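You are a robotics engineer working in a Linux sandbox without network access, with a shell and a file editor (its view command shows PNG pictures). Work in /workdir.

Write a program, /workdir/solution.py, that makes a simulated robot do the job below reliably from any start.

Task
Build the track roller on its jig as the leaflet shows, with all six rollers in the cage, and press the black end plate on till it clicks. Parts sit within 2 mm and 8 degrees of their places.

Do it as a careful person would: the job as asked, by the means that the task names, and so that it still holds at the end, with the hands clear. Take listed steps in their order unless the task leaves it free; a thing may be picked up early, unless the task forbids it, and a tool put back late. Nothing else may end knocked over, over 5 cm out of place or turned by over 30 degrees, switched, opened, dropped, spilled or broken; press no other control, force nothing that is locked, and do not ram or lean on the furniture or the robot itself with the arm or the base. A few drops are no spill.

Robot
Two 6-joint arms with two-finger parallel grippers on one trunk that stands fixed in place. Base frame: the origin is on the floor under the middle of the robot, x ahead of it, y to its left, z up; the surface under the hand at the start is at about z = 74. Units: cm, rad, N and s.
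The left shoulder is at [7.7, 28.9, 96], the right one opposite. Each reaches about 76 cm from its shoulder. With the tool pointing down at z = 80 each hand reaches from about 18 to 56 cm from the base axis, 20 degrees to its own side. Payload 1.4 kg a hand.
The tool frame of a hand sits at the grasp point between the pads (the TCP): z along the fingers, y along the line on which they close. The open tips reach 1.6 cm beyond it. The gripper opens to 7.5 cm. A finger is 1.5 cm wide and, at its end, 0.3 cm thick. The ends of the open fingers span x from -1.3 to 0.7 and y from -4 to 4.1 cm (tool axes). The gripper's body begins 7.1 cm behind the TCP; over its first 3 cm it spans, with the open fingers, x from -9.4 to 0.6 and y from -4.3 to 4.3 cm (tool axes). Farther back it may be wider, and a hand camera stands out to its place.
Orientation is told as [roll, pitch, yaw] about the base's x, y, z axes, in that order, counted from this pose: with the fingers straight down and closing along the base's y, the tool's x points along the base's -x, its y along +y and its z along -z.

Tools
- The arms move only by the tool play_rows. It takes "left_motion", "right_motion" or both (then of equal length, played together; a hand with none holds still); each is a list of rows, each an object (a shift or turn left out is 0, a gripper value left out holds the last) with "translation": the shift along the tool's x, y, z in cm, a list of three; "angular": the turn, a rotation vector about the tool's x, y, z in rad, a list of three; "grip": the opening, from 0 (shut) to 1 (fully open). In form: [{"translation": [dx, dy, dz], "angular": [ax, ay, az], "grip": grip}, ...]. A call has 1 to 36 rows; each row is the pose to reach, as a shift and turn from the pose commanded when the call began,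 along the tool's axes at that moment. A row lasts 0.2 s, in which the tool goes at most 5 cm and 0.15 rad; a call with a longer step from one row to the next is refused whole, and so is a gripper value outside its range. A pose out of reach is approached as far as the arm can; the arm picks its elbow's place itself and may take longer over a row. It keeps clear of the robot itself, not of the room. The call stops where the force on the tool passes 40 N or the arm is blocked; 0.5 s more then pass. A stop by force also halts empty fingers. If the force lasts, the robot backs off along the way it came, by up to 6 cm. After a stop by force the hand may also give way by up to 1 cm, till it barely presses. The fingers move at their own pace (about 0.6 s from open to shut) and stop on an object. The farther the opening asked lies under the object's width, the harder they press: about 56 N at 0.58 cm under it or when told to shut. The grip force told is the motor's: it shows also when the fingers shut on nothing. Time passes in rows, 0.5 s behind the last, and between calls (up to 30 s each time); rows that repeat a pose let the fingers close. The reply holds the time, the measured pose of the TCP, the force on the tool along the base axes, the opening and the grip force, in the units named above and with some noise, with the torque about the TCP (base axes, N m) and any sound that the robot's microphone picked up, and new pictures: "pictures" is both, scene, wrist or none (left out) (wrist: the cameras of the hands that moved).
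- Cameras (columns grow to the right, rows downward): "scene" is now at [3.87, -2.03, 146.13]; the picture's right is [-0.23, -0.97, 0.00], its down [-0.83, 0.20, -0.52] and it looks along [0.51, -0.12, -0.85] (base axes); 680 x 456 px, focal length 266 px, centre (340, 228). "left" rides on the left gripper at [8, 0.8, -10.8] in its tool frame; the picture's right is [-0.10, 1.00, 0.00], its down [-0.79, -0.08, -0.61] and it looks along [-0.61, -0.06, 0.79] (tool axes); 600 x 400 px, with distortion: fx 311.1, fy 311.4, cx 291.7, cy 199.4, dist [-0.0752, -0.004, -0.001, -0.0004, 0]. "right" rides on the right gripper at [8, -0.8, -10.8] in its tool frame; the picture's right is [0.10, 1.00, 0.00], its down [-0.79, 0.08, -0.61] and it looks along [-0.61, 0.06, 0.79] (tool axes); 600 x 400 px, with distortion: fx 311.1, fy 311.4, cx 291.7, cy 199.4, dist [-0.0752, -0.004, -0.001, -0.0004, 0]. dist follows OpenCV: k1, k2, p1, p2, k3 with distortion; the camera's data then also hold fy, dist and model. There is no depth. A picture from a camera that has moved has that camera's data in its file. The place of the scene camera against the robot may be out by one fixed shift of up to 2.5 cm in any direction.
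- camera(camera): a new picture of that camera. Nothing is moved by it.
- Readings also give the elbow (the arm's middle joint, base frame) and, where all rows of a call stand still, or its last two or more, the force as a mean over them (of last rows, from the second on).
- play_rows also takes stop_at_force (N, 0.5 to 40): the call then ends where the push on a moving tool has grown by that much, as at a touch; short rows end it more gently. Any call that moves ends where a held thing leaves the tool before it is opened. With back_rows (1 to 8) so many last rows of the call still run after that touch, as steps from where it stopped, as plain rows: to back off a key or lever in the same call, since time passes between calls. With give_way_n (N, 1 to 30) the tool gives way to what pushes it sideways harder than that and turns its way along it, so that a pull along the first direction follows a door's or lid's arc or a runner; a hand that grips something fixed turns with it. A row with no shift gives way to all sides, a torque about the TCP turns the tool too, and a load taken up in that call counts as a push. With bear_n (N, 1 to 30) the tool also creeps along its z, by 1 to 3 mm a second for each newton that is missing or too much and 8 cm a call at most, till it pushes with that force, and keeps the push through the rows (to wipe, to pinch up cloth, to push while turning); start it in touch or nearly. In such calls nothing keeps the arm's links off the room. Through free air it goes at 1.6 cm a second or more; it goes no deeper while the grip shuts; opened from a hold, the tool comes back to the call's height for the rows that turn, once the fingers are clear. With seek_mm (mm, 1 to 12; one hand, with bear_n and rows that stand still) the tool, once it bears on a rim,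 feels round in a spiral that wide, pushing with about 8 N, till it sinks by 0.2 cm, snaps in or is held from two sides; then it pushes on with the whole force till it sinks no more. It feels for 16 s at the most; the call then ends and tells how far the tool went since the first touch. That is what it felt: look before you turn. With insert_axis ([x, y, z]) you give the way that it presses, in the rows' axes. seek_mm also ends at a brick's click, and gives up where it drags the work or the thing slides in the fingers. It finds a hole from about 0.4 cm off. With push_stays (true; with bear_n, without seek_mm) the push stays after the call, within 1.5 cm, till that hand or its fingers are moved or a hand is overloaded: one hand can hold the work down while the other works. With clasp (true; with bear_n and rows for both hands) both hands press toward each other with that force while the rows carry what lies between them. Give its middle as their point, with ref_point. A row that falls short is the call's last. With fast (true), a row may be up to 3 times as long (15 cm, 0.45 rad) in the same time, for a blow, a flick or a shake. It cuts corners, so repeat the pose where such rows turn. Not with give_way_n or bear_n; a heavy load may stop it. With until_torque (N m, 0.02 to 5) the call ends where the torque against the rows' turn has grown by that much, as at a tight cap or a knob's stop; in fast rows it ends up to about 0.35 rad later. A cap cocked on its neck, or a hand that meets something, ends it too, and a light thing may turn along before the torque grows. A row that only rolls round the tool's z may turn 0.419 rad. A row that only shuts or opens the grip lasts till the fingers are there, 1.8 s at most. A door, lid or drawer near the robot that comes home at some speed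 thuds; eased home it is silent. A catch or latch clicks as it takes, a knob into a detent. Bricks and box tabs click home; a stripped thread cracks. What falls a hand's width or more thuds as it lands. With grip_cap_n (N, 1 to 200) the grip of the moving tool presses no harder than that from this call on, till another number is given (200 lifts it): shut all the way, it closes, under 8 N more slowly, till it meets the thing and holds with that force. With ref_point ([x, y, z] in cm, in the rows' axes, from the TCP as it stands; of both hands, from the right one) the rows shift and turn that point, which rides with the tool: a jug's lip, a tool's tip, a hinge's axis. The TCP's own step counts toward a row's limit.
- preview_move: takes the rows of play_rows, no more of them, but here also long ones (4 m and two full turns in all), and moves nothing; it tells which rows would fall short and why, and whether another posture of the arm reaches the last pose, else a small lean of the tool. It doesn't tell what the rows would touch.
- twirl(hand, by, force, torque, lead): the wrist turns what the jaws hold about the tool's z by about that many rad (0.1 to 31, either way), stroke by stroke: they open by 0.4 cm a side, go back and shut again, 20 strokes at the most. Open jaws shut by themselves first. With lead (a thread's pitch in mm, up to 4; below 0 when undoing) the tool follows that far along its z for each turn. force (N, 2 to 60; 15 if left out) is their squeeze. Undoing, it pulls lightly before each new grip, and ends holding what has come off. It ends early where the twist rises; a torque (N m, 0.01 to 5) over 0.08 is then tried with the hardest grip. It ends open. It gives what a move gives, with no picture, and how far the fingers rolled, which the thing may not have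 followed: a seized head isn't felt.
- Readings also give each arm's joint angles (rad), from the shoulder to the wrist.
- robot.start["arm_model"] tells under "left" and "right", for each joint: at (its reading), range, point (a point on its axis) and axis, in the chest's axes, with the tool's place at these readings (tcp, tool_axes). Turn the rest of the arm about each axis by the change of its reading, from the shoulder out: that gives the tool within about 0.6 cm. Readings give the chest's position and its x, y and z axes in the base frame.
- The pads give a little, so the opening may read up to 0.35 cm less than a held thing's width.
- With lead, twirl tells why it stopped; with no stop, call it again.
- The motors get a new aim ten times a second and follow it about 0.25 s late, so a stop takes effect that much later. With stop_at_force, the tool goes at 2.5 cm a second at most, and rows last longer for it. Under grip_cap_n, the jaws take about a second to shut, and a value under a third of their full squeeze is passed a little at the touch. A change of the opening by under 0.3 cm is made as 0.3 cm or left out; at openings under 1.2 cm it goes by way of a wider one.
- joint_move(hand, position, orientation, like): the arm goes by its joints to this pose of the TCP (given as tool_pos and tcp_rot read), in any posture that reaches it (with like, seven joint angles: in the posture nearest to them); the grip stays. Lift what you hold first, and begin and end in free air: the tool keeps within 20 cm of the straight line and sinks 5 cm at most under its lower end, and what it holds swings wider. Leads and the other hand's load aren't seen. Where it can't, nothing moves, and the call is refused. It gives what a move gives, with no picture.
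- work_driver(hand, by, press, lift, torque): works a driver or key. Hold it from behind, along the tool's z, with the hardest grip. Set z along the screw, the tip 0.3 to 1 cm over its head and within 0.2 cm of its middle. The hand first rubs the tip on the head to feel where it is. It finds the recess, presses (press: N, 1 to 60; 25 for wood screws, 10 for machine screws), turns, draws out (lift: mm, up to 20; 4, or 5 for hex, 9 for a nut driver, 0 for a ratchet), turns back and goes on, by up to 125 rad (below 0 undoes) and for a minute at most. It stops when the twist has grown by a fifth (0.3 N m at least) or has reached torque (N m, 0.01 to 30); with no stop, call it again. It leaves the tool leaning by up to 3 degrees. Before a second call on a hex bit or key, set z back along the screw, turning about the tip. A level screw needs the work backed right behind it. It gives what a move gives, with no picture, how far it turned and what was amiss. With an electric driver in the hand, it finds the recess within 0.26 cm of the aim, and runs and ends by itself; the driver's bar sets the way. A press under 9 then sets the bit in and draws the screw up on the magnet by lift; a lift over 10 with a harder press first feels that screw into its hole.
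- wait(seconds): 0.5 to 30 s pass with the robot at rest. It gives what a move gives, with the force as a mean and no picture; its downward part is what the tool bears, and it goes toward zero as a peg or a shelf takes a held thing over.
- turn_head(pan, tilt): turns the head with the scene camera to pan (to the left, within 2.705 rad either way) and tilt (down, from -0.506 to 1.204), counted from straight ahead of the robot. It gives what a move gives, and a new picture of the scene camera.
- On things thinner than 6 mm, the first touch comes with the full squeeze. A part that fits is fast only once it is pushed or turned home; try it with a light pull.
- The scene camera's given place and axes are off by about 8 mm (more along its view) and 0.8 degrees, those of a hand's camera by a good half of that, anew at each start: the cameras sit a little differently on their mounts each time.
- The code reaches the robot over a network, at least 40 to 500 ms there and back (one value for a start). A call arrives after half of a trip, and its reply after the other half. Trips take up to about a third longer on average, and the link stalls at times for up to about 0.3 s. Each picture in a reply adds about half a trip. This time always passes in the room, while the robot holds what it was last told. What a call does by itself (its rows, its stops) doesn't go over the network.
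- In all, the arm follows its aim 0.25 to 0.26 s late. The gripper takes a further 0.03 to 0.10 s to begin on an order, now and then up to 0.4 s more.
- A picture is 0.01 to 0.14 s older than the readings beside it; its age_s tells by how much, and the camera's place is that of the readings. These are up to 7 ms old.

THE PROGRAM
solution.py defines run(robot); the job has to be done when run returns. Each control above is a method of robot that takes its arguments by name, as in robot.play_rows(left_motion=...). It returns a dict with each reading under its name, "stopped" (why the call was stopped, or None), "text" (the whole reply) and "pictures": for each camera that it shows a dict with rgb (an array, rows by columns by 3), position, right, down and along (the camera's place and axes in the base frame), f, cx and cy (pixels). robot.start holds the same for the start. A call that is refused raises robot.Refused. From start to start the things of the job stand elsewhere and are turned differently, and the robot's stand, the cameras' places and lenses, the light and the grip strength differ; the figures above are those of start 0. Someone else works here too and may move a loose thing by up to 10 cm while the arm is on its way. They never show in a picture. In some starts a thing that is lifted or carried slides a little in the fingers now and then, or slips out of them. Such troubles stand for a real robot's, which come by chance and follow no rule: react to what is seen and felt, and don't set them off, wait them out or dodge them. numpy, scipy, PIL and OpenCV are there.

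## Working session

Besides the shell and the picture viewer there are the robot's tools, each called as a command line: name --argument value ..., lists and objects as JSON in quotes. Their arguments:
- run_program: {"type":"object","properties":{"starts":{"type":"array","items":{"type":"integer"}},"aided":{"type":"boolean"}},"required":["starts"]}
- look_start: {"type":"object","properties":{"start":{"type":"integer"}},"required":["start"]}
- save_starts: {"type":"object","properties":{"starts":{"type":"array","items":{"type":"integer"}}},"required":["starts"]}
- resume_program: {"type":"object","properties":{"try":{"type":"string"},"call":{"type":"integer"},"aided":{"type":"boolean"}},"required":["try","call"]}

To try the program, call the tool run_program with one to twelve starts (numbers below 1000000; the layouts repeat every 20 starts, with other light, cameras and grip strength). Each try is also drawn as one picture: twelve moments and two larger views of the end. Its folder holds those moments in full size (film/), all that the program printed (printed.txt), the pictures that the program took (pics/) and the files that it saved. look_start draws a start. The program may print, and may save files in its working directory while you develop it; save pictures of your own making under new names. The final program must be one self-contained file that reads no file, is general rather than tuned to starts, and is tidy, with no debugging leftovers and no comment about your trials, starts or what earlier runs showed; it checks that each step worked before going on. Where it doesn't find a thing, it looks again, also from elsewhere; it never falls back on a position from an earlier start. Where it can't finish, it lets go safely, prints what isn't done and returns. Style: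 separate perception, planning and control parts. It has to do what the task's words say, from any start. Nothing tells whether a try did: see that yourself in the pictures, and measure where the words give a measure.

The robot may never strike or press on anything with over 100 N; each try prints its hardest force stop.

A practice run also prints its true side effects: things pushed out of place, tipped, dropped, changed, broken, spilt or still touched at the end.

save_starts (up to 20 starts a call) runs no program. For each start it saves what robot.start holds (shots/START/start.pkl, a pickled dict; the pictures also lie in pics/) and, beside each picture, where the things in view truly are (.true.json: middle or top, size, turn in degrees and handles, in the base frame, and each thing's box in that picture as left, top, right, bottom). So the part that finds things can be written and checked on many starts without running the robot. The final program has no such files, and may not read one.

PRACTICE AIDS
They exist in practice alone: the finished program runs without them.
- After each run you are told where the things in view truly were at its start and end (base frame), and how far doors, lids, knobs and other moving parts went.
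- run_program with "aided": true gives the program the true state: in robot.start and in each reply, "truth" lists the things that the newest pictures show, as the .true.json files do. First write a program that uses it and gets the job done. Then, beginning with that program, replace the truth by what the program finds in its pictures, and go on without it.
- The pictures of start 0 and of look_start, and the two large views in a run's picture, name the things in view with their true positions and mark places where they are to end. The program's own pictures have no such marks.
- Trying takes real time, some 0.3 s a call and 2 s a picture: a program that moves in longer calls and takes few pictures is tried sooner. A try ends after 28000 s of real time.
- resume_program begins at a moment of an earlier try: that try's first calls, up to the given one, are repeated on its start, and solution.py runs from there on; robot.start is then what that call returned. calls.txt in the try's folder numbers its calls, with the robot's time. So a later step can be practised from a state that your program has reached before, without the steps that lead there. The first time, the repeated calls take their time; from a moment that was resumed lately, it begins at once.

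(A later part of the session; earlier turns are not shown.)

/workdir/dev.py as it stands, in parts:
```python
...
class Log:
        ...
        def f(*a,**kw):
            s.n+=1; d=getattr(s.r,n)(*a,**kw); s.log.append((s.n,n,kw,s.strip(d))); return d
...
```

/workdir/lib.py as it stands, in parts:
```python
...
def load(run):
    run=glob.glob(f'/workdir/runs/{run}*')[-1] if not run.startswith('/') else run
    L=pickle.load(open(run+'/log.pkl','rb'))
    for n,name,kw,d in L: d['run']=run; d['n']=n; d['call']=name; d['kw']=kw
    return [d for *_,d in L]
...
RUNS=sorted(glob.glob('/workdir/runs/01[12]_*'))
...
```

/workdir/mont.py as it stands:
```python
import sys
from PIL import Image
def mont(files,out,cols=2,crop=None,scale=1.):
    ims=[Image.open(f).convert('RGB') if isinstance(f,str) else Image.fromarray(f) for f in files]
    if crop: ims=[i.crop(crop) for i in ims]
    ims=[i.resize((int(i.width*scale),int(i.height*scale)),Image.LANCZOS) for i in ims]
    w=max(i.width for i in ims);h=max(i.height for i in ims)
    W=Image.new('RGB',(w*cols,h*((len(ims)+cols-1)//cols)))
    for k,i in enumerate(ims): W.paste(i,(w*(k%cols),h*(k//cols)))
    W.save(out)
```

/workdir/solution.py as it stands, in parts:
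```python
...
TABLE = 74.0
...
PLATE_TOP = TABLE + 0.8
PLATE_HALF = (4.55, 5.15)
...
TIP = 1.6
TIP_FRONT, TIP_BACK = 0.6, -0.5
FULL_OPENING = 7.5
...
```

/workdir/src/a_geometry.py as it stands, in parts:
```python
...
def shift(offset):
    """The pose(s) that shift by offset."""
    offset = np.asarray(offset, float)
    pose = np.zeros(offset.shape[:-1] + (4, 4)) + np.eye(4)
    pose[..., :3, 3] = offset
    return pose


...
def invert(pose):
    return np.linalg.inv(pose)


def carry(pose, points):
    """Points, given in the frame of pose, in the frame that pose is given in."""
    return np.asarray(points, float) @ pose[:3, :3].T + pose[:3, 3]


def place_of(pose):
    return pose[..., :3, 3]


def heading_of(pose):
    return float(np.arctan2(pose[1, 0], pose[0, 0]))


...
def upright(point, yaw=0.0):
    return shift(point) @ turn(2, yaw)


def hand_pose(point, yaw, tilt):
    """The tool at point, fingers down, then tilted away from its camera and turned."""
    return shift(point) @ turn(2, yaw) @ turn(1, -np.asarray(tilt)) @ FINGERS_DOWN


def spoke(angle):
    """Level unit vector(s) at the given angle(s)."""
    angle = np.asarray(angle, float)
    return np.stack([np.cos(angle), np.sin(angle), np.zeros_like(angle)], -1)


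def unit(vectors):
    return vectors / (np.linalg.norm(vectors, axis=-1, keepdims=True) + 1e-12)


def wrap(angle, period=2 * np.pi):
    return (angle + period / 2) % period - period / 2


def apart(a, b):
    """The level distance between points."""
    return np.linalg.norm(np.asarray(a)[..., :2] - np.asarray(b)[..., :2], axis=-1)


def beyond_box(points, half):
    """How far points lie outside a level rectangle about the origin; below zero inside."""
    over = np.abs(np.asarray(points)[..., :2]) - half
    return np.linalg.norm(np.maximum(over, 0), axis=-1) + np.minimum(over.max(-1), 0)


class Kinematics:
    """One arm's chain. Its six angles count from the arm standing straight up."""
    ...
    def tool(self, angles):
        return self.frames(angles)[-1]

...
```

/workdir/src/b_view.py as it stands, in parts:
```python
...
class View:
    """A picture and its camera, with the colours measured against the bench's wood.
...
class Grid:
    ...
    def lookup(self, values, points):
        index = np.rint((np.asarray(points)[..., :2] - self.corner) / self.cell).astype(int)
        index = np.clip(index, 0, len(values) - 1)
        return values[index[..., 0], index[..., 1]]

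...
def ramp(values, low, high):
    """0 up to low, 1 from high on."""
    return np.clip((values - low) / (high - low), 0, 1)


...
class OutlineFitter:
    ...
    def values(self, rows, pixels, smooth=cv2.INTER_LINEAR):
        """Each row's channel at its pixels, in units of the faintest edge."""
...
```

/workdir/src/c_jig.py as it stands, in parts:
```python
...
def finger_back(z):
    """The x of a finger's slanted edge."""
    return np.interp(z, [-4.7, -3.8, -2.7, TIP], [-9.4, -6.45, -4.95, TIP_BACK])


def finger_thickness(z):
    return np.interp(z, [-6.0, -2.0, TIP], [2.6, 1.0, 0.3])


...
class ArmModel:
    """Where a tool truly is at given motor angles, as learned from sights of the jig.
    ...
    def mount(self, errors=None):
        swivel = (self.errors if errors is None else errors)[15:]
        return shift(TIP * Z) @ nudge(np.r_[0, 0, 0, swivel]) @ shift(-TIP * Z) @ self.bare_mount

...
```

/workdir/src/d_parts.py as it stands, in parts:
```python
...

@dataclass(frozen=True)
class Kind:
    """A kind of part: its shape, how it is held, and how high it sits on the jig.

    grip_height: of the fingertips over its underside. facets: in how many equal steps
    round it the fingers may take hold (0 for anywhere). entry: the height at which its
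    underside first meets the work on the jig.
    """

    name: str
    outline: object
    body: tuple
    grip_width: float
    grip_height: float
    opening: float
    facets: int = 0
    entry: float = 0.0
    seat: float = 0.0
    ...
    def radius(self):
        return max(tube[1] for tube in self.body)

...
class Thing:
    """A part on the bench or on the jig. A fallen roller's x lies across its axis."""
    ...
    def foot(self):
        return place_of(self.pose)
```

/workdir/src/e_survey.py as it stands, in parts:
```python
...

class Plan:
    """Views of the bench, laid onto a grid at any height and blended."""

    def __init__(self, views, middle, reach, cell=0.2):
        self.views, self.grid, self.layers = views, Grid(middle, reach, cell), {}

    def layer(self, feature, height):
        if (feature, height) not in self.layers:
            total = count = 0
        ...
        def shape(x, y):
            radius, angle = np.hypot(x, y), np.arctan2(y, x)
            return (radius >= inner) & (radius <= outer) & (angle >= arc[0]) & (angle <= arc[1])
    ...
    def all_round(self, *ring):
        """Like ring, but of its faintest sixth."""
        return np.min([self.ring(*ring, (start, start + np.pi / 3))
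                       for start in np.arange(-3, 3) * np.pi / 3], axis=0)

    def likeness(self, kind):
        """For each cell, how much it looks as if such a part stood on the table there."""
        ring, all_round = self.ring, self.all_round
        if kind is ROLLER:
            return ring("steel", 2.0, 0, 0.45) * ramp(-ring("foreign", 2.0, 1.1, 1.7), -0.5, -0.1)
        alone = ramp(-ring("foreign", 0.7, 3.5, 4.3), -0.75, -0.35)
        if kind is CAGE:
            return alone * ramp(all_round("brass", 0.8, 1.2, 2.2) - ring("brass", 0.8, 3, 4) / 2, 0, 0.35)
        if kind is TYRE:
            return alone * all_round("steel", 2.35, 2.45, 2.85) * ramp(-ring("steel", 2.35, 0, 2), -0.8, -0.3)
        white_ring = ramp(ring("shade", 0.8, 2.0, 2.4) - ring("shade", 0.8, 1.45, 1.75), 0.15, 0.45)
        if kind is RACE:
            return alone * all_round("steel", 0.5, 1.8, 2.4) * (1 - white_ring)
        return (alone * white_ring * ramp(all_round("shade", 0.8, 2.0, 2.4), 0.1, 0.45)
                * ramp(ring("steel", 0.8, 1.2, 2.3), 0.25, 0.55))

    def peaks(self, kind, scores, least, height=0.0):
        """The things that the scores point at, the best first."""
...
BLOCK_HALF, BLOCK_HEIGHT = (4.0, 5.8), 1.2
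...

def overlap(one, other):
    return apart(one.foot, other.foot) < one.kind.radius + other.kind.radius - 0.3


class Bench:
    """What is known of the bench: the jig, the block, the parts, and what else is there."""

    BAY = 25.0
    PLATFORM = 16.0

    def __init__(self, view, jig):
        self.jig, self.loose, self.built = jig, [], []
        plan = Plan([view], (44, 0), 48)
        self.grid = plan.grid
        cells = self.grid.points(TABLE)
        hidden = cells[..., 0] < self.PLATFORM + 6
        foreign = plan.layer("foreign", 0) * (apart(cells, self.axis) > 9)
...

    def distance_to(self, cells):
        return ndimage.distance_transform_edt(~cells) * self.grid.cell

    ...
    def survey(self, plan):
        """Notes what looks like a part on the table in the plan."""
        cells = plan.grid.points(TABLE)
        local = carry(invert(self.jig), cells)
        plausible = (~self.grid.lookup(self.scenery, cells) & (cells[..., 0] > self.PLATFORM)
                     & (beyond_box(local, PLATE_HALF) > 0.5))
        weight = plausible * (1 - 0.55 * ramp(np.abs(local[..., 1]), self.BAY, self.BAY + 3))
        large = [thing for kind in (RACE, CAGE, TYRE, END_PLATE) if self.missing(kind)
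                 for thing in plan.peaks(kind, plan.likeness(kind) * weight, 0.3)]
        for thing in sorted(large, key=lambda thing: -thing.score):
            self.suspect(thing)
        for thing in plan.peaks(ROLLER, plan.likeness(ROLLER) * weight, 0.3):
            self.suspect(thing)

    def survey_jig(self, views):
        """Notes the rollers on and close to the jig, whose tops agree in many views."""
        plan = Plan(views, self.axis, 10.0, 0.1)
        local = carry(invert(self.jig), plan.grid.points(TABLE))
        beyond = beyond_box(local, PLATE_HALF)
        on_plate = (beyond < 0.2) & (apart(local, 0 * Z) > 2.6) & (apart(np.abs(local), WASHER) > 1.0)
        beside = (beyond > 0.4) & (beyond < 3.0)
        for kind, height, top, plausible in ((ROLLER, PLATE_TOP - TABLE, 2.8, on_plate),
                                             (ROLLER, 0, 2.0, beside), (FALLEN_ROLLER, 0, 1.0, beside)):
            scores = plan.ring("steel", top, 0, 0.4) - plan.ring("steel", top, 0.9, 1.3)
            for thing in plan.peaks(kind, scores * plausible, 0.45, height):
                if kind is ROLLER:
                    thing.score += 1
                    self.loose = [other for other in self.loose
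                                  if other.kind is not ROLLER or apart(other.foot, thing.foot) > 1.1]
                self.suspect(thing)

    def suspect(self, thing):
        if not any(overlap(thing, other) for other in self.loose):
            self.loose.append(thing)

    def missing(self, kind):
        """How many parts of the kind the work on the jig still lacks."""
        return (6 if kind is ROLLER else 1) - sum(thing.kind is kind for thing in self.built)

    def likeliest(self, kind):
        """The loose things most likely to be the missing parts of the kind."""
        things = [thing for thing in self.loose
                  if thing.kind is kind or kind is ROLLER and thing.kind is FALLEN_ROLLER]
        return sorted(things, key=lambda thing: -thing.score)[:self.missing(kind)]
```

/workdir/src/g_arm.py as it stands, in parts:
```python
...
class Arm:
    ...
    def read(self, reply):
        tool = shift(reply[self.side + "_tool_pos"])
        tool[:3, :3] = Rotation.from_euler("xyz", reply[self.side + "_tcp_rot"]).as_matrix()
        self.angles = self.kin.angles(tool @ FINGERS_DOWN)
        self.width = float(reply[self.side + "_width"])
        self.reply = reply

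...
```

```bash
cd /workdir && python - <<'EOF'
s=open('src/e_survey.py').read()
s=s.replace("class Plan:","class TopView:").replace("Plan(","TopView(")
s=re.sub(r'\bplan\b','top_view',s) if (re:=__import__('re')) else s
s=s.replace("top_view","above")
s=s.replace("Notes what looks like a part on the table in the above.","Notes what looks like a part on the table.")
s=s.replace("all_round(\"steel\", 0.5, 1.8, 2.4) * (1 - white_ring)","all_round(\"steel\", 0.5, 1.8, 2.4) * (1 - ndimage.maximum_filter(white_ring, 5))")
a=s.index("        large = [thing"); b=s.index("    def survey_jig")
s=s[:a]+'''        weight = weight * np.where(self.beyond_block(cells) < 1.0, 0.45, 1)
        things = [thing for kind in PARTS if self.missing(kind)
                  for thing in above.peaks(kind, above.likeness(kind) * weight, 0.3)]
        for thing in sorted(things, key=lambda thing: -min(thing.score, 0.62 if thing.kind is ROLLER else 1)):
            self.suspect(thing)

'''+s[b:]
s=s.replace('''    def distance_to(''','''    def beyond_block(self, points):
        if self.block is None:
            return np.full(np.shape(points)[:-1], np.inf)
        return beyond_box(carry(invert(self.block), points), BLOCK_HALF)

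    def ground(self, point):
        """The point dropped onto what carries a part there: jig plate, block or table."""
        on_plate = beyond_box(carry(invert(self.jig), point), PLATE_HALF) < 0.2
        height = PLATE_TOP if on_plate else TABLE + BLOCK_HEIGHT * (self.beyond_block(point) < 0)
        return np.r_[point[:2], height]

    def distance_to(''')
s+='''
    def confirm(self, thing):
        """Takes a part as found by a close look, in place of whatever was suspected there."""
        self.loose = [other for other in self.loose if not overlap(thing, other)] + [thing]
        shadow = thing.kind.radius + 1.5 + 0.9 * thing.kind.height
        self.heights[(apart(self.grid.xy, thing.foot) < shadow) & ~self.scenery] = 0

    def solids(self, without=None):
        """What stands in a hand's way, other than the heights and the thing left out."""
        solids = [Solid(upright([0, 0, 0]), (self.PLATFORM + 0.6, 44), 0, 85.9),
                  Solid(self.jig, PLATE_HALF, 0.05, PLATE_TOP + 0.4),
                  Solid(self.jig, (0, 0), 2.2, TABLE + 2.0), Solid(self.jig, (0, 0), 0.5, TABLE + 3.9)]
        if self.block is not None:
            solids.append(Solid(self.block, BLOCK_HALF, 0.3, TABLE + BLOCK_HEIGHT))
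        likely = [thing for kind in PARTS for thing in self.likeliest(kind)]
        for thing in self.built + [thing for thing in self.loose if thing in likely or thing.score > 0.7]:
            if thing is not without:
                margin = 0 if thing in self.built else 0.25
                solids += [Solid(thing.pose, (0, 0), outer + margin, thing.foot[2] + top)
                           for _, outer, _, top in thing.kind.body]
        return solids
'''
s=s.replace('''def overlap(''','''@dataclass
class Solid:
    """An upright prism that stands on a rectangle widened by radius."""

    pose: np.ndarray
    half: tuple
    radius: float
    top: float

    def beyond(self, points):
        return beyond_box(carry(invert(self.pose), points), self.half) - self.radius

    def distance(self, points):
        return np.maximum(self.beyond(points), points[..., 2] - self.top)


def overlap(''')
open('src/e_survey.py','w').write(s)
s=open('t13.py').read().replace("Plan(","TopView("); open('t13.py','w').write(s)
EOF
cat > src/f_plan.py <<'EOF'

# ======================================================================================
# Planning
# ======================================================================================

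TILTS = np.radians([-12, 0, 8, 15, 22, 29, 36, 43, 50])
RIGHTING_TILTS = np.radians([(-25, 50), (-21, 53), (-17, 55)])
RISE = 2.5


def hand_points(opening):
    """Points on the skin of the hand, in the tool's frame, densest at the fingertips."""
    points = []
    for z in (TIP, 1.3, 1.0, 0.6, 0.1, -0.5, -1.2, -2.0, -2.7, -3.8, -4.7, -6.0):
        xs = np.linspace(finger_back(z), TIP_FRONT, 4 if z > 0 else 6)
        points += [(x, side * (opening / 2 + depth), z) for x in xs for side in (1, -1)
                   for depth in (0, finger_thickness(z))]
    points += [(x, y, -7.1) for x in (-9.4, -6, -3, TIP_FRONT) for y in (-4.4, -2, 0, 2, 4.4)]
    points += [(x, y, z) for x, z in ((4, -10.1), (8, -10.1), (10.1, -12.2), (9, -15))
               for y in (-2.9, 0, 2.9)]
    points += [(-4.4 + 3.5 * x, 3.5 * y, z) for x, y, _ in spoke(np.arange(8) * np.pi / 4)
               for z in (-13, -18, -23)]
    return np.array(points)


def carried(poses, points):
    """For each of many poses, the points that ride with it."""
    return np.einsum("nij,pj->npi", poses[:, :3, :3], points) + place_of(poses)[:, None]


def grasp_pose(kind, foot, yaw, tilt):
    """The tool pose(s) that hold a part whose underside is at foot."""
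    yaw, tilt = np.broadcast_arrays(yaw, tilt)
    pad = 0.35 + 0 * tilt if kind is FALLEN_ROLLER else 0.05 + 0.2 * np.clip(tilt / 0.5, -1, 1)
    ahead = TIP * np.sin(tilt) - pad * np.cos(tilt)
    below = TIP * np.cos(tilt) + np.maximum(TIP_FRONT * np.sin(tilt), TIP_BACK * np.sin(tilt))
    return hand_pose(foot - ahead[..., None] * spoke(yaw) + (kind.grip_height + below)[..., None] * Z,
                     yaw, tilt)


def grasp_yaws(kind, pose):
    """The turns at which the fingers may take a part; they close along a facet's normal."""
    if kind.facets:
        return heading_of(pose) + np.pi / 2 + np.arange(kind.facets) * 2 * np.pi / kind.facets
    return np.radians(np.arange(0, 360, 10))


@dataclass
class Move:
    """A way to take a thing and put it down: the arm, its yaw and tilt at either end, and
    where the part is to be."""

    cost: float
    side: str = None
    take: tuple = None
    put: tuple = None
    goal: np.ndarray = None


class Planner:
    """Chooses arms, grasps and paths that keep clear of the bench's things."""

    CAMERA = np.array([8.0, 0, -10.8])
    TOO_COSTLY = 12.0

    def __init__(self, bench, models):
        self.bench, self.models = bench, models

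    def reach_cost(self, side, tools, rise):
        model = self.models[side]
        angles = model.angles(np.stack([tools, shift(rise * Z) @ tools]))
        slack = model.kin.slack(angles).min(0)
        return np.where(slack > 0.035, 2 * np.exp(-np.abs(slack) / 0.12) + 0.5 * angles[0, :, 4] ** 2, np.inf)

    def clearance(self, tools, points, without=None):
        """How far the points keep from known solids, and how far above unknown things."""
        spots = carried(tools, points)
        room = np.where(points[:, 2] < -3, spots[..., 2] - TABLE - 0.5, 9).min(1)
        for solid in self.bench.solids(without):
            near = solid.beyond(place_of(tools)) < 18
            if near.any():
                room[near] = np.minimum(room[near], solid.distance(spots[near]).min(1))
        heights = self.bench.grid.lookup(self.bench.heights, spots)
        return room, np.where(heights > 0, spots[..., 2] - TABLE - heights, 9).min(1)

    def sight_cost(self, tools, point, without=None):
        """Above zero where something stands between the camera and the point."""
        eyes = carried(tools, self.CAMERA[None])
        rays = point + (eyes - point) * np.linspace(0.1, 1, 25)[:, None]
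        room = np.min([solid.distance(rays).min(1) for solid in self.bench.solids(without)], axis=0)
        return ramp(-room, -1.0, 0.0)

    def cost(self, side, tools, opening, without=None, rise=6.0):
        """How awkward each pose is for an arm; infinite where it can't be taken."""
        costs = self.reach_cost(side, tools, rise)
        able = np.isfinite(costs)
        if able.any():
            room, headroom = self.clearance(tools[able], hand_points(opening), without)
            costs[able] += (np.where(room > 0.12, 0.8 / (np.clip(room, 0, 2) + 0.1), np.inf)
                            + 2 * np.maximum(1.5 - headroom, 0))
        return costs

    def grasp_costs(self, side, kind, pose, tilts, opening, without=None):
        """For each tilt, the least cost of holding a part at pose, and the yaw for it."""
        yaws = grasp_yaws(kind, pose)
        tools = grasp_pose(kind, place_of(pose), yaws, tilts[:, None]).reshape(-1, 4, 4)
        costs = self.cost(side, tools, opening, without)
        costs += 2 * self.sight_cost(shift(2 * Z) @ tools, place_of(pose) + (kind.height + 1) * Z, without)
        costs = costs.reshape(len(tilts), -1)
        return costs.min(1), yaws[costs.argmin(1)]

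    def transfer(self, thing, goals, last_side=None):
        """The best move of a thing to one of the goal poses."""
        best, kind = Move(np.inf), thing.kind
        for side in self.models:
            take, take_yaws = self.grasp_costs(side, kind, thing.pose, TILTS, kind.opening, thing)
            take += 4 * (TILTS - 0.1) ** 2 + 0.5 * (side != last_side)
            for goal in goals if np.isfinite(take).any() else ():
                put, put_yaws = self.grasp_costs(side, kind, goal, TILTS, release_opening(kind), thing)
                k = np.argmin(take + put)
                if take[k] + put[k] < best.cost:
                    best = Move(take[k] + put[k], side, (take_yaws[k], TILTS[k]), (put_yaws[k], TILTS[k]), goal)
        return best

    def righting(self, thing):
        """The best move that stands a fallen roller up, by tilting the hand that holds it."""
        best, (first, last) = Move(np.inf), RIGHTING_TILTS.T
        yaws = np.radians(np.arange(0, 360, 15))
        for side in self.models:
            take, take_yaws = self.grasp_costs(side, FALLEN_ROLLER, thing.pose, first, ROLLER.opening, thing)
            for k in np.flatnonzero(np.isfinite(take)):
                for spot in self.free_spots(thing, 16):
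                    tools = righted_pose(first[k], spot, yaws, last[k])
                    put = self.cost(side, tools, ROLLER.opening, thing) + 0.03 * apart(spot, thing.foot)
                    if take[k] + put.min() < best.cost:
                        best = Move(take[k] + put.min(), side, (take_yaws[k], first[k]),
                                    (yaws[put.argmin()], last[k]), upright(spot))
        return best

    def free_spots(self, thing, count):
        """Places on the bare table, within easy reach, with the most room round them."""
        bench = self.bench
        cells = bench.grid.points(TABLE)[::8, ::8]
        room = np.min([bench.distance_to((bench.heights > 0) | bench.scenery)[::8, ::8]]
                      + [solid.beyond(cells) for solid in bench.solids(thing)], axis=0)
        reach = np.min([np.abs(apart(cells, model.kin.base) - 38) for model in self.models.values()], axis=0)
        fit = (room > thing.kind.radius + 2.5) & (cells[..., 0] > bench.PLATFORM + 10) & (
            apart(cells, bench.axis) > 11) & (np.abs(carry(invert(bench.jig), cells)[..., 1]) < bench.BAY - 5)
        worth = np.minimum(room, 8) - 0.5 * np.maximum(reach - 4, 0) - 0.1 * apart(cells, thing.foot)
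        spots = []
        for spot in cells[fit][np.argsort(-worth[fit])]:
            if len(spots) < count and all(apart(spot, other) > 4 for other in spots + [thing.foot]):
                spots.append(spot)
        return spots

    def relay(self, thing, last_side=None):
        """The best move to a free spot, from where the next one will be easier."""
        goals = []
        for spot in self.free_spots(thing, 4):
            shoulder = min((model.kin.base for model in self.models.values()), key=lambda base: apart(base, spot))
            goals.append(upright(spot, np.arctan2(*(spot - shoulder)[1::-1])))
        return self.transfer(thing, goals, last_side)

    def viewpoint(self, point, last_side=None, without=None, avoid=()):
        """The arm and tool pose for a steep, close look at point, unlike those in avoid."""
        yaws, tilts = np.meshgrid(np.radians(np.arange(0, 360, 15)), np.radians(np.arange(-25, 51, 12.5)))
        tools = np.vstack([hand_pose(point + height * Z + back * spoke(yaws), yaws, tilts).reshape(-1, 4, 4)
                           for height, back in ((5, 0), (6, -4), (10, -3))])
        eyes = carried(tools, self.CAMERA[None])[:, 0]
        extra = (3 * apart(eyes, point) / (eyes[:, 2] - point[2]) + 0.15 * np.linalg.norm(eyes - point, axis=1)
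                 + 8 * self.sight_cost(tools, point, without)
                 + sum(4 * ramp(-np.linalg.norm(eyes - eye, axis=1), -12, -4) for eye in avoid))
        costs = {side: self.cost(side, tools, FULL_OPENING, rise=RISE) + extra + 1.5 * (side != last_side)
                 for side in self.models}
        side = min(costs, key=lambda side: costs[side].min())
        return (side, tools[costs[side].argmin()]) if np.isfinite(costs[side].min()) else (None, None)

    def tour(self, side, count, rng):
        """Tool poses from which the arm's camera sees the jig in many different ways."""
        yaws, tilts = rng.uniform(-np.pi, np.pi, 4000), rng.uniform(-0.4, 0.6, 4000)
        aims = unit(np.c_[rng.uniform(-0.35, 0.35, 4000), rng.uniform(-0.38, -0.25, 4000), np.ones(4000)])
        aims = carry(self.models[side].mount(), aims * rng.uniform(18, 30, (4000, 1)))
        tools = hand_pose(self.bench.axis + Z, yaws, tilts) @ shift(-aims)
        tools = tools[self.reach_cost(side, tools, RISE) < 1.5]
        room, headroom = self.clearance(tools, hand_points(FULL_OPENING))
        tools = tools[(room > 3.5) & (headroom > 3.5) & (tools[:, 2, 3] > TABLE + 9)][:count]
        return tools[np.argsort(self.models[side].angles(tools)[:, 5])]

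    def route(self, side, start, end, opening, load=None):
        """Joint rows from start to end, lifted over whatever is between. load: points that
        ride with the tool."""
        model, bench = self.models[side], self.bench
        first, last = model.tool(start), model.tool(end)
        count = int(max(np.abs(end - start).max() / 0.07, 1.2 * np.linalg.norm(place_of(last - first)) / 2.2)) + 2
        angles = np.linspace(start, end, count)
        tools = np.array([model.tool(row) for row in angles])
        spots = carried(tools, hand_points(opening) if load is None else np.vstack([hand_points(opening), load]))
        tallest = max([thing.kind.height for thing in bench.loose if bench.missing(thing.kind) > 0] + [2.0])
        roof = TABLE + np.maximum(bench.grid.lookup(ndimage.maximum_filter(bench.heights, 11), spots), tallest)
        for solid in bench.solids():
            roof = np.where(solid.beyond(spots) < 2.0, np.maximum(roof, solid.top), roof)
        needed = np.maximum(roof + (2.5 if load is None else 1.4) - spots[..., 2], 0).max(1)
        steps = np.abs(np.arange(count) - np.arange(count)[:, None])
        lifts = (needed - 1.0 * np.maximum(steps - 1, 0)).max(1)
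        up, down = (np.arange(0, lifts[k], 1.0) for k in (0, -1))
        path = np.vstack([shift(np.outer(up, Z)) @ first, shift(np.outer(lifts, Z)) @ tools,
                          shift(np.outer(down[::-1], Z)) @ last])
        return list(np.clip(model.angles(path), *(model.kin.limits + [0.01, -0.01]).T))[1:]


def release_opening(kind):
    return kind.grip_width + 0.6 if kind is ROLLER else kind.opening


def righted_pose(first_tilt, spot, yaw, tilt):
    """The tool pose(s) in which a fallen roller, taken at first_tilt, stands on its edge at spot."""
    middle = carry(invert(grasp_pose(FALLEN_ROLLER, 0 * Z, 0.0, first_tilt)), ROLLER.radius * Z)
    lean = np.pi / 2 - (tilt - first_tilt)
    height = ROLLER.height / 2 * np.cos(lean) + ROLLER.radius * np.sin(lean)
    return hand_pose(spot + height * Z + 0 * spoke(yaw), yaw, tilt) @ shift(-middle)
EOF
sed -i 's/    PLATFORM = 16.0/    PLATFORM = 16.0/' src/e_survey.py; python t13.py 2>&1 | grep -v -i warn | cut -c1-200 | grep -v "miss \[\]"
cat > t15.py <<'EOF'
from lib import *
S=pickle.load(open('S.pkl','rb')); CAL=pickle.load(open('cal.pkl','rb'))
st=load(RUNS[0])[0]
KN={'flanged inner race':RACE,'brass cage':CAGE,'steel tyre':TYRE,'black end plate':END_PLATE,'bearing roller':ROLLER}
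for s,run in zip(S,RUNS):
    t0=time.time(); B=Bench(View(s['p'],s['pose']),s['jig']); M={}
    for side in('right','left'):
        M[side]=ArmModel(Kinematics(st,side),CAL[run][side][0]); M[side].errors=CAL[run][side][1]
    B.loose=[]
    for t in s['things']:
        if t['name'] in KN: B.confirm(Thing(FALLEN_ROLLER if t['tilt']>45 else KN[t['name']],upright(np.r_[t['at'][:2],74.8 if t['z'][0]>74.5 else 74],t['yaw']+(np.pi/6 if 'cage' in t['name'] else 0))))
    P=Planner(B,M); o=[]; f=lambda m:'%.1f%s%s'%(m.cost,m.side[0],int(np.degrees(m.take[1]))) if m.side else 'X'
    for t in list(B.loose):
        if t.kind is FALLEN_ROLLER or t.kind is ROLLER and apart(t.foot,B.axis)<7.5:
            m=P.righting(t) if t.kind is FALLEN_ROLLER else P.relay(t); o.append(('U' if t.kind is FALLEN_ROLLER else 'R')+f(m))
            if not m.side:
                m=P.relay(t); o.append('R'+f(m))
                if m.side and t.kind is FALLEN_ROLLER: t.pose=m.goal; m=P.righting(t); o.append('U'+f(m))
            if m.side: t.pose=m.goal; t.kind=ROLLER
    pk=list(heading_of(B.jig)+np.pi/6+np.arange(6)*np.pi/3); side=None
    for kind in (RACE,CAGE,TYRE)+(ROLLER,)*6+(END_PLATE,):
        t=[t for t in B.loose if t.kind is kind][0]
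        G=[upright(B.axis+kind.seat*Z,heading_of(B.jig))] if kind is not ROLLER else [upright(B.axis+3.9*Z+1.66*spoke(a),a) for a in pk]
        m=P.transfer(t,G,side); o.append(kind.name[-4:-2]+f(m))
        if not m.side or m.cost>12:
            m=P.relay(t); o[-1]+='>'+f(m)
            if m.side: t.pose=m.goal; m=P.transfer(t,G,side); o[-1]+='>'+f(m)
        side=m.side; g=m.goal if m.side else G[0]
        if kind is ROLLER: pk=[a for a in pk if abs(wrap(a-heading_of(g)))>.1]; g=shift(-1.1*Z)@g
        B.loose.remove(t); t.pose=g; B.built.append(t)
    print(s['run'],' '.join(o),len(P.tour('left',10,np.random.default_rng(0))),round(time.time()-t0))
EOF
python t15.py
```

```text
103 low [] miss [('brass cage', array([-15.3,   3.2,   0.9]))] false [] 17
118 low [] miss [('bearing roller', array([-1.4,  8.9,  1. ]))] false [] 17
bearing roller 67 min [-0.  0. -0.  0.  0.] max [0.14 0.05 0.06 0.01 1.  ] [0.03 0.05 0.06 0.06 0.08 0.21 0.34 0.38 0.42]
black end plate 13 min [0.05 0.   0.   0.8  0.32] max [0.29 0.1  0.   1.   0.51] [0.8 1.  1.  1.  1.  1.  1.  1.  1. ]
steel tyre 11 min [0.   0.   0.64 0.   0.  ] max [0.   0.09 1.   0.1  0.06] [0.64 0.67 0.74 0.74 0.74 0.75 0.84 0.86 0.93]
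brass cage 13 min [-0.    0.88 -0.    0.    0.  ] max [0.   1.   0.   0.   0.96] [0.96 1.   1.   1.   1.   1.   1.   1.   1.  ]
flanged inner race 12 min [0.61 0.   0.   0.   0.02] max [0.87 0.   0.02 0.32 0.41] [0.61 0.66 0.66 0.77 0.77 0.79 0.79 0.81 0.82]
bearing roller lying 5 min [ 0.    0.   -0.    0.    0.86] max [0.01 0.01 0.   0.   0.9 ] [0.86 0.86 0.88 0.89 0.9 ]
100 ra2.0l22 ca3.5l29 ty2.0r22 ll2.7r8 ll4.1l29 ll3.4l29 ll3.7r22 ll2.8r8 ll2.8r14 la1.9r14 10 6Traceback (most recent call last):
  File "/workdir/t15.py", line 8, in <module>
    M[side]=ArmModel(Kinematics(st,side),CAL[run][side][0]); M[side].errors=CAL[run][side][1]
                                         ~~~~~~~~^^^^^^
KeyError: 'left'
```

```bash
cd /workdir && sed -i "s/        M\[side\]=ArmModel(Kinematics(st,side),CAL\[run\]\[side\]\[0\]); M\[side\].errors=CAL\[run\]\[side\]\[1\]/        c=CAL[run].get(side,CAL[RUNS[0]][side]); M[side]=ArmModel(Kinematics(st,side),c[0]); M[side].errors=c[1]/" t15.py && python t15.py
```

```text
100 ra2.0l22 ca3.5l29 ty2.0r22 ll2.7r8 ll4.1l29 ll3.4l29 ll3.7r22 ll2.8r8 ll2.8r14 la1.9r14 10 6
103 U2.5r-25 ra1.5r8 ca2.2r-12 ty1.6l8 ll2.8l8 ll3.2r8 ll3.0r0 ll3.1r22 ll2.7r8 ll3.1r22 la1.7r8 10 9
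114 UX R2.3r22 U1.3l-25 ra1.6l14 ca2.4l-12 ty3.1l36 ll2.8l14 ll3.1l22 ll3.6r22 ll3.4r29 ll4.0l22 ll3.1l22 la3.6r36 10 6
117 ra1.5l8 ca3.3l29 ty2.1l29 ll2.8l14 ll3.5r14 ll3.3r22 ll3.4l14 ll3.0l14 ll2.9l14 la1.8l8 10 7
102 U2.8l-17 ra1.9r-12 ca2.1r0 ty1.6l8 ll3.0l22 ll3.2l22 ll3.2r8 ll3.3l8 ll3.3r8 ll2.8r14 la1.9r14 10 9
105 ra1.6l8 ca2.3l0 ty1.1l8 ll2.8l14 ll2.8l14 ll4.3r36 ll3.4r29 ll3.2r22 ll3.3l14 la3.6l22 10 7
107 R2.2r8 R1.8l8 R2.0l8 ra1.5l8 ca1.9l0 ty1.0l8 ll2.7l8 ll2.7l8 ll2.7l8 ll3.3r8 ll3.3l0 ll3.4l29 la2.4r14 10 11
108 UX R2.3l22 U1.2l-25 ra1.6l14 ca2.2l0 ty1.2l14 ll2.8l14 ll3.8l-12 ll3.3r14 ll2.7r8 ll2.8r8 ll3.2r22 la1.8r8 10 8
110 R1.8l8 R2.2l8 ra2.0l22 ca1.9l0 ty1.1l8 ll2.7l8 ll2.7l8 ll2.8l8 ll2.8l14 ll3.6r22 ll3.3l14 la1.8l8 10 9
113 U2.7l-17 ra2.2r-12 ca2.3l0 ty1.0l8 ll2.7l8 ll3.3r14 ll3.1r8 ll3.2l8 ll2.9l14 ll2.7l8 la2.0l14 10 9
118 ra1.6l0 ca2.6r8 ty1.9l14 ll2.8l14 ll2.9l14 ll3.2l14 ll3.1l22 ll3.2r8 ll2.8r14 la1.8r14 10 8
119 R1.8r8 ra1.6l14 ca1.9l0 ty1.1l8 ll3.2r8 ll2.7r8 ll2.7r8 ll3.1r22 ll3.1r0 ll2.8r14 la1.7r8 10 9
```

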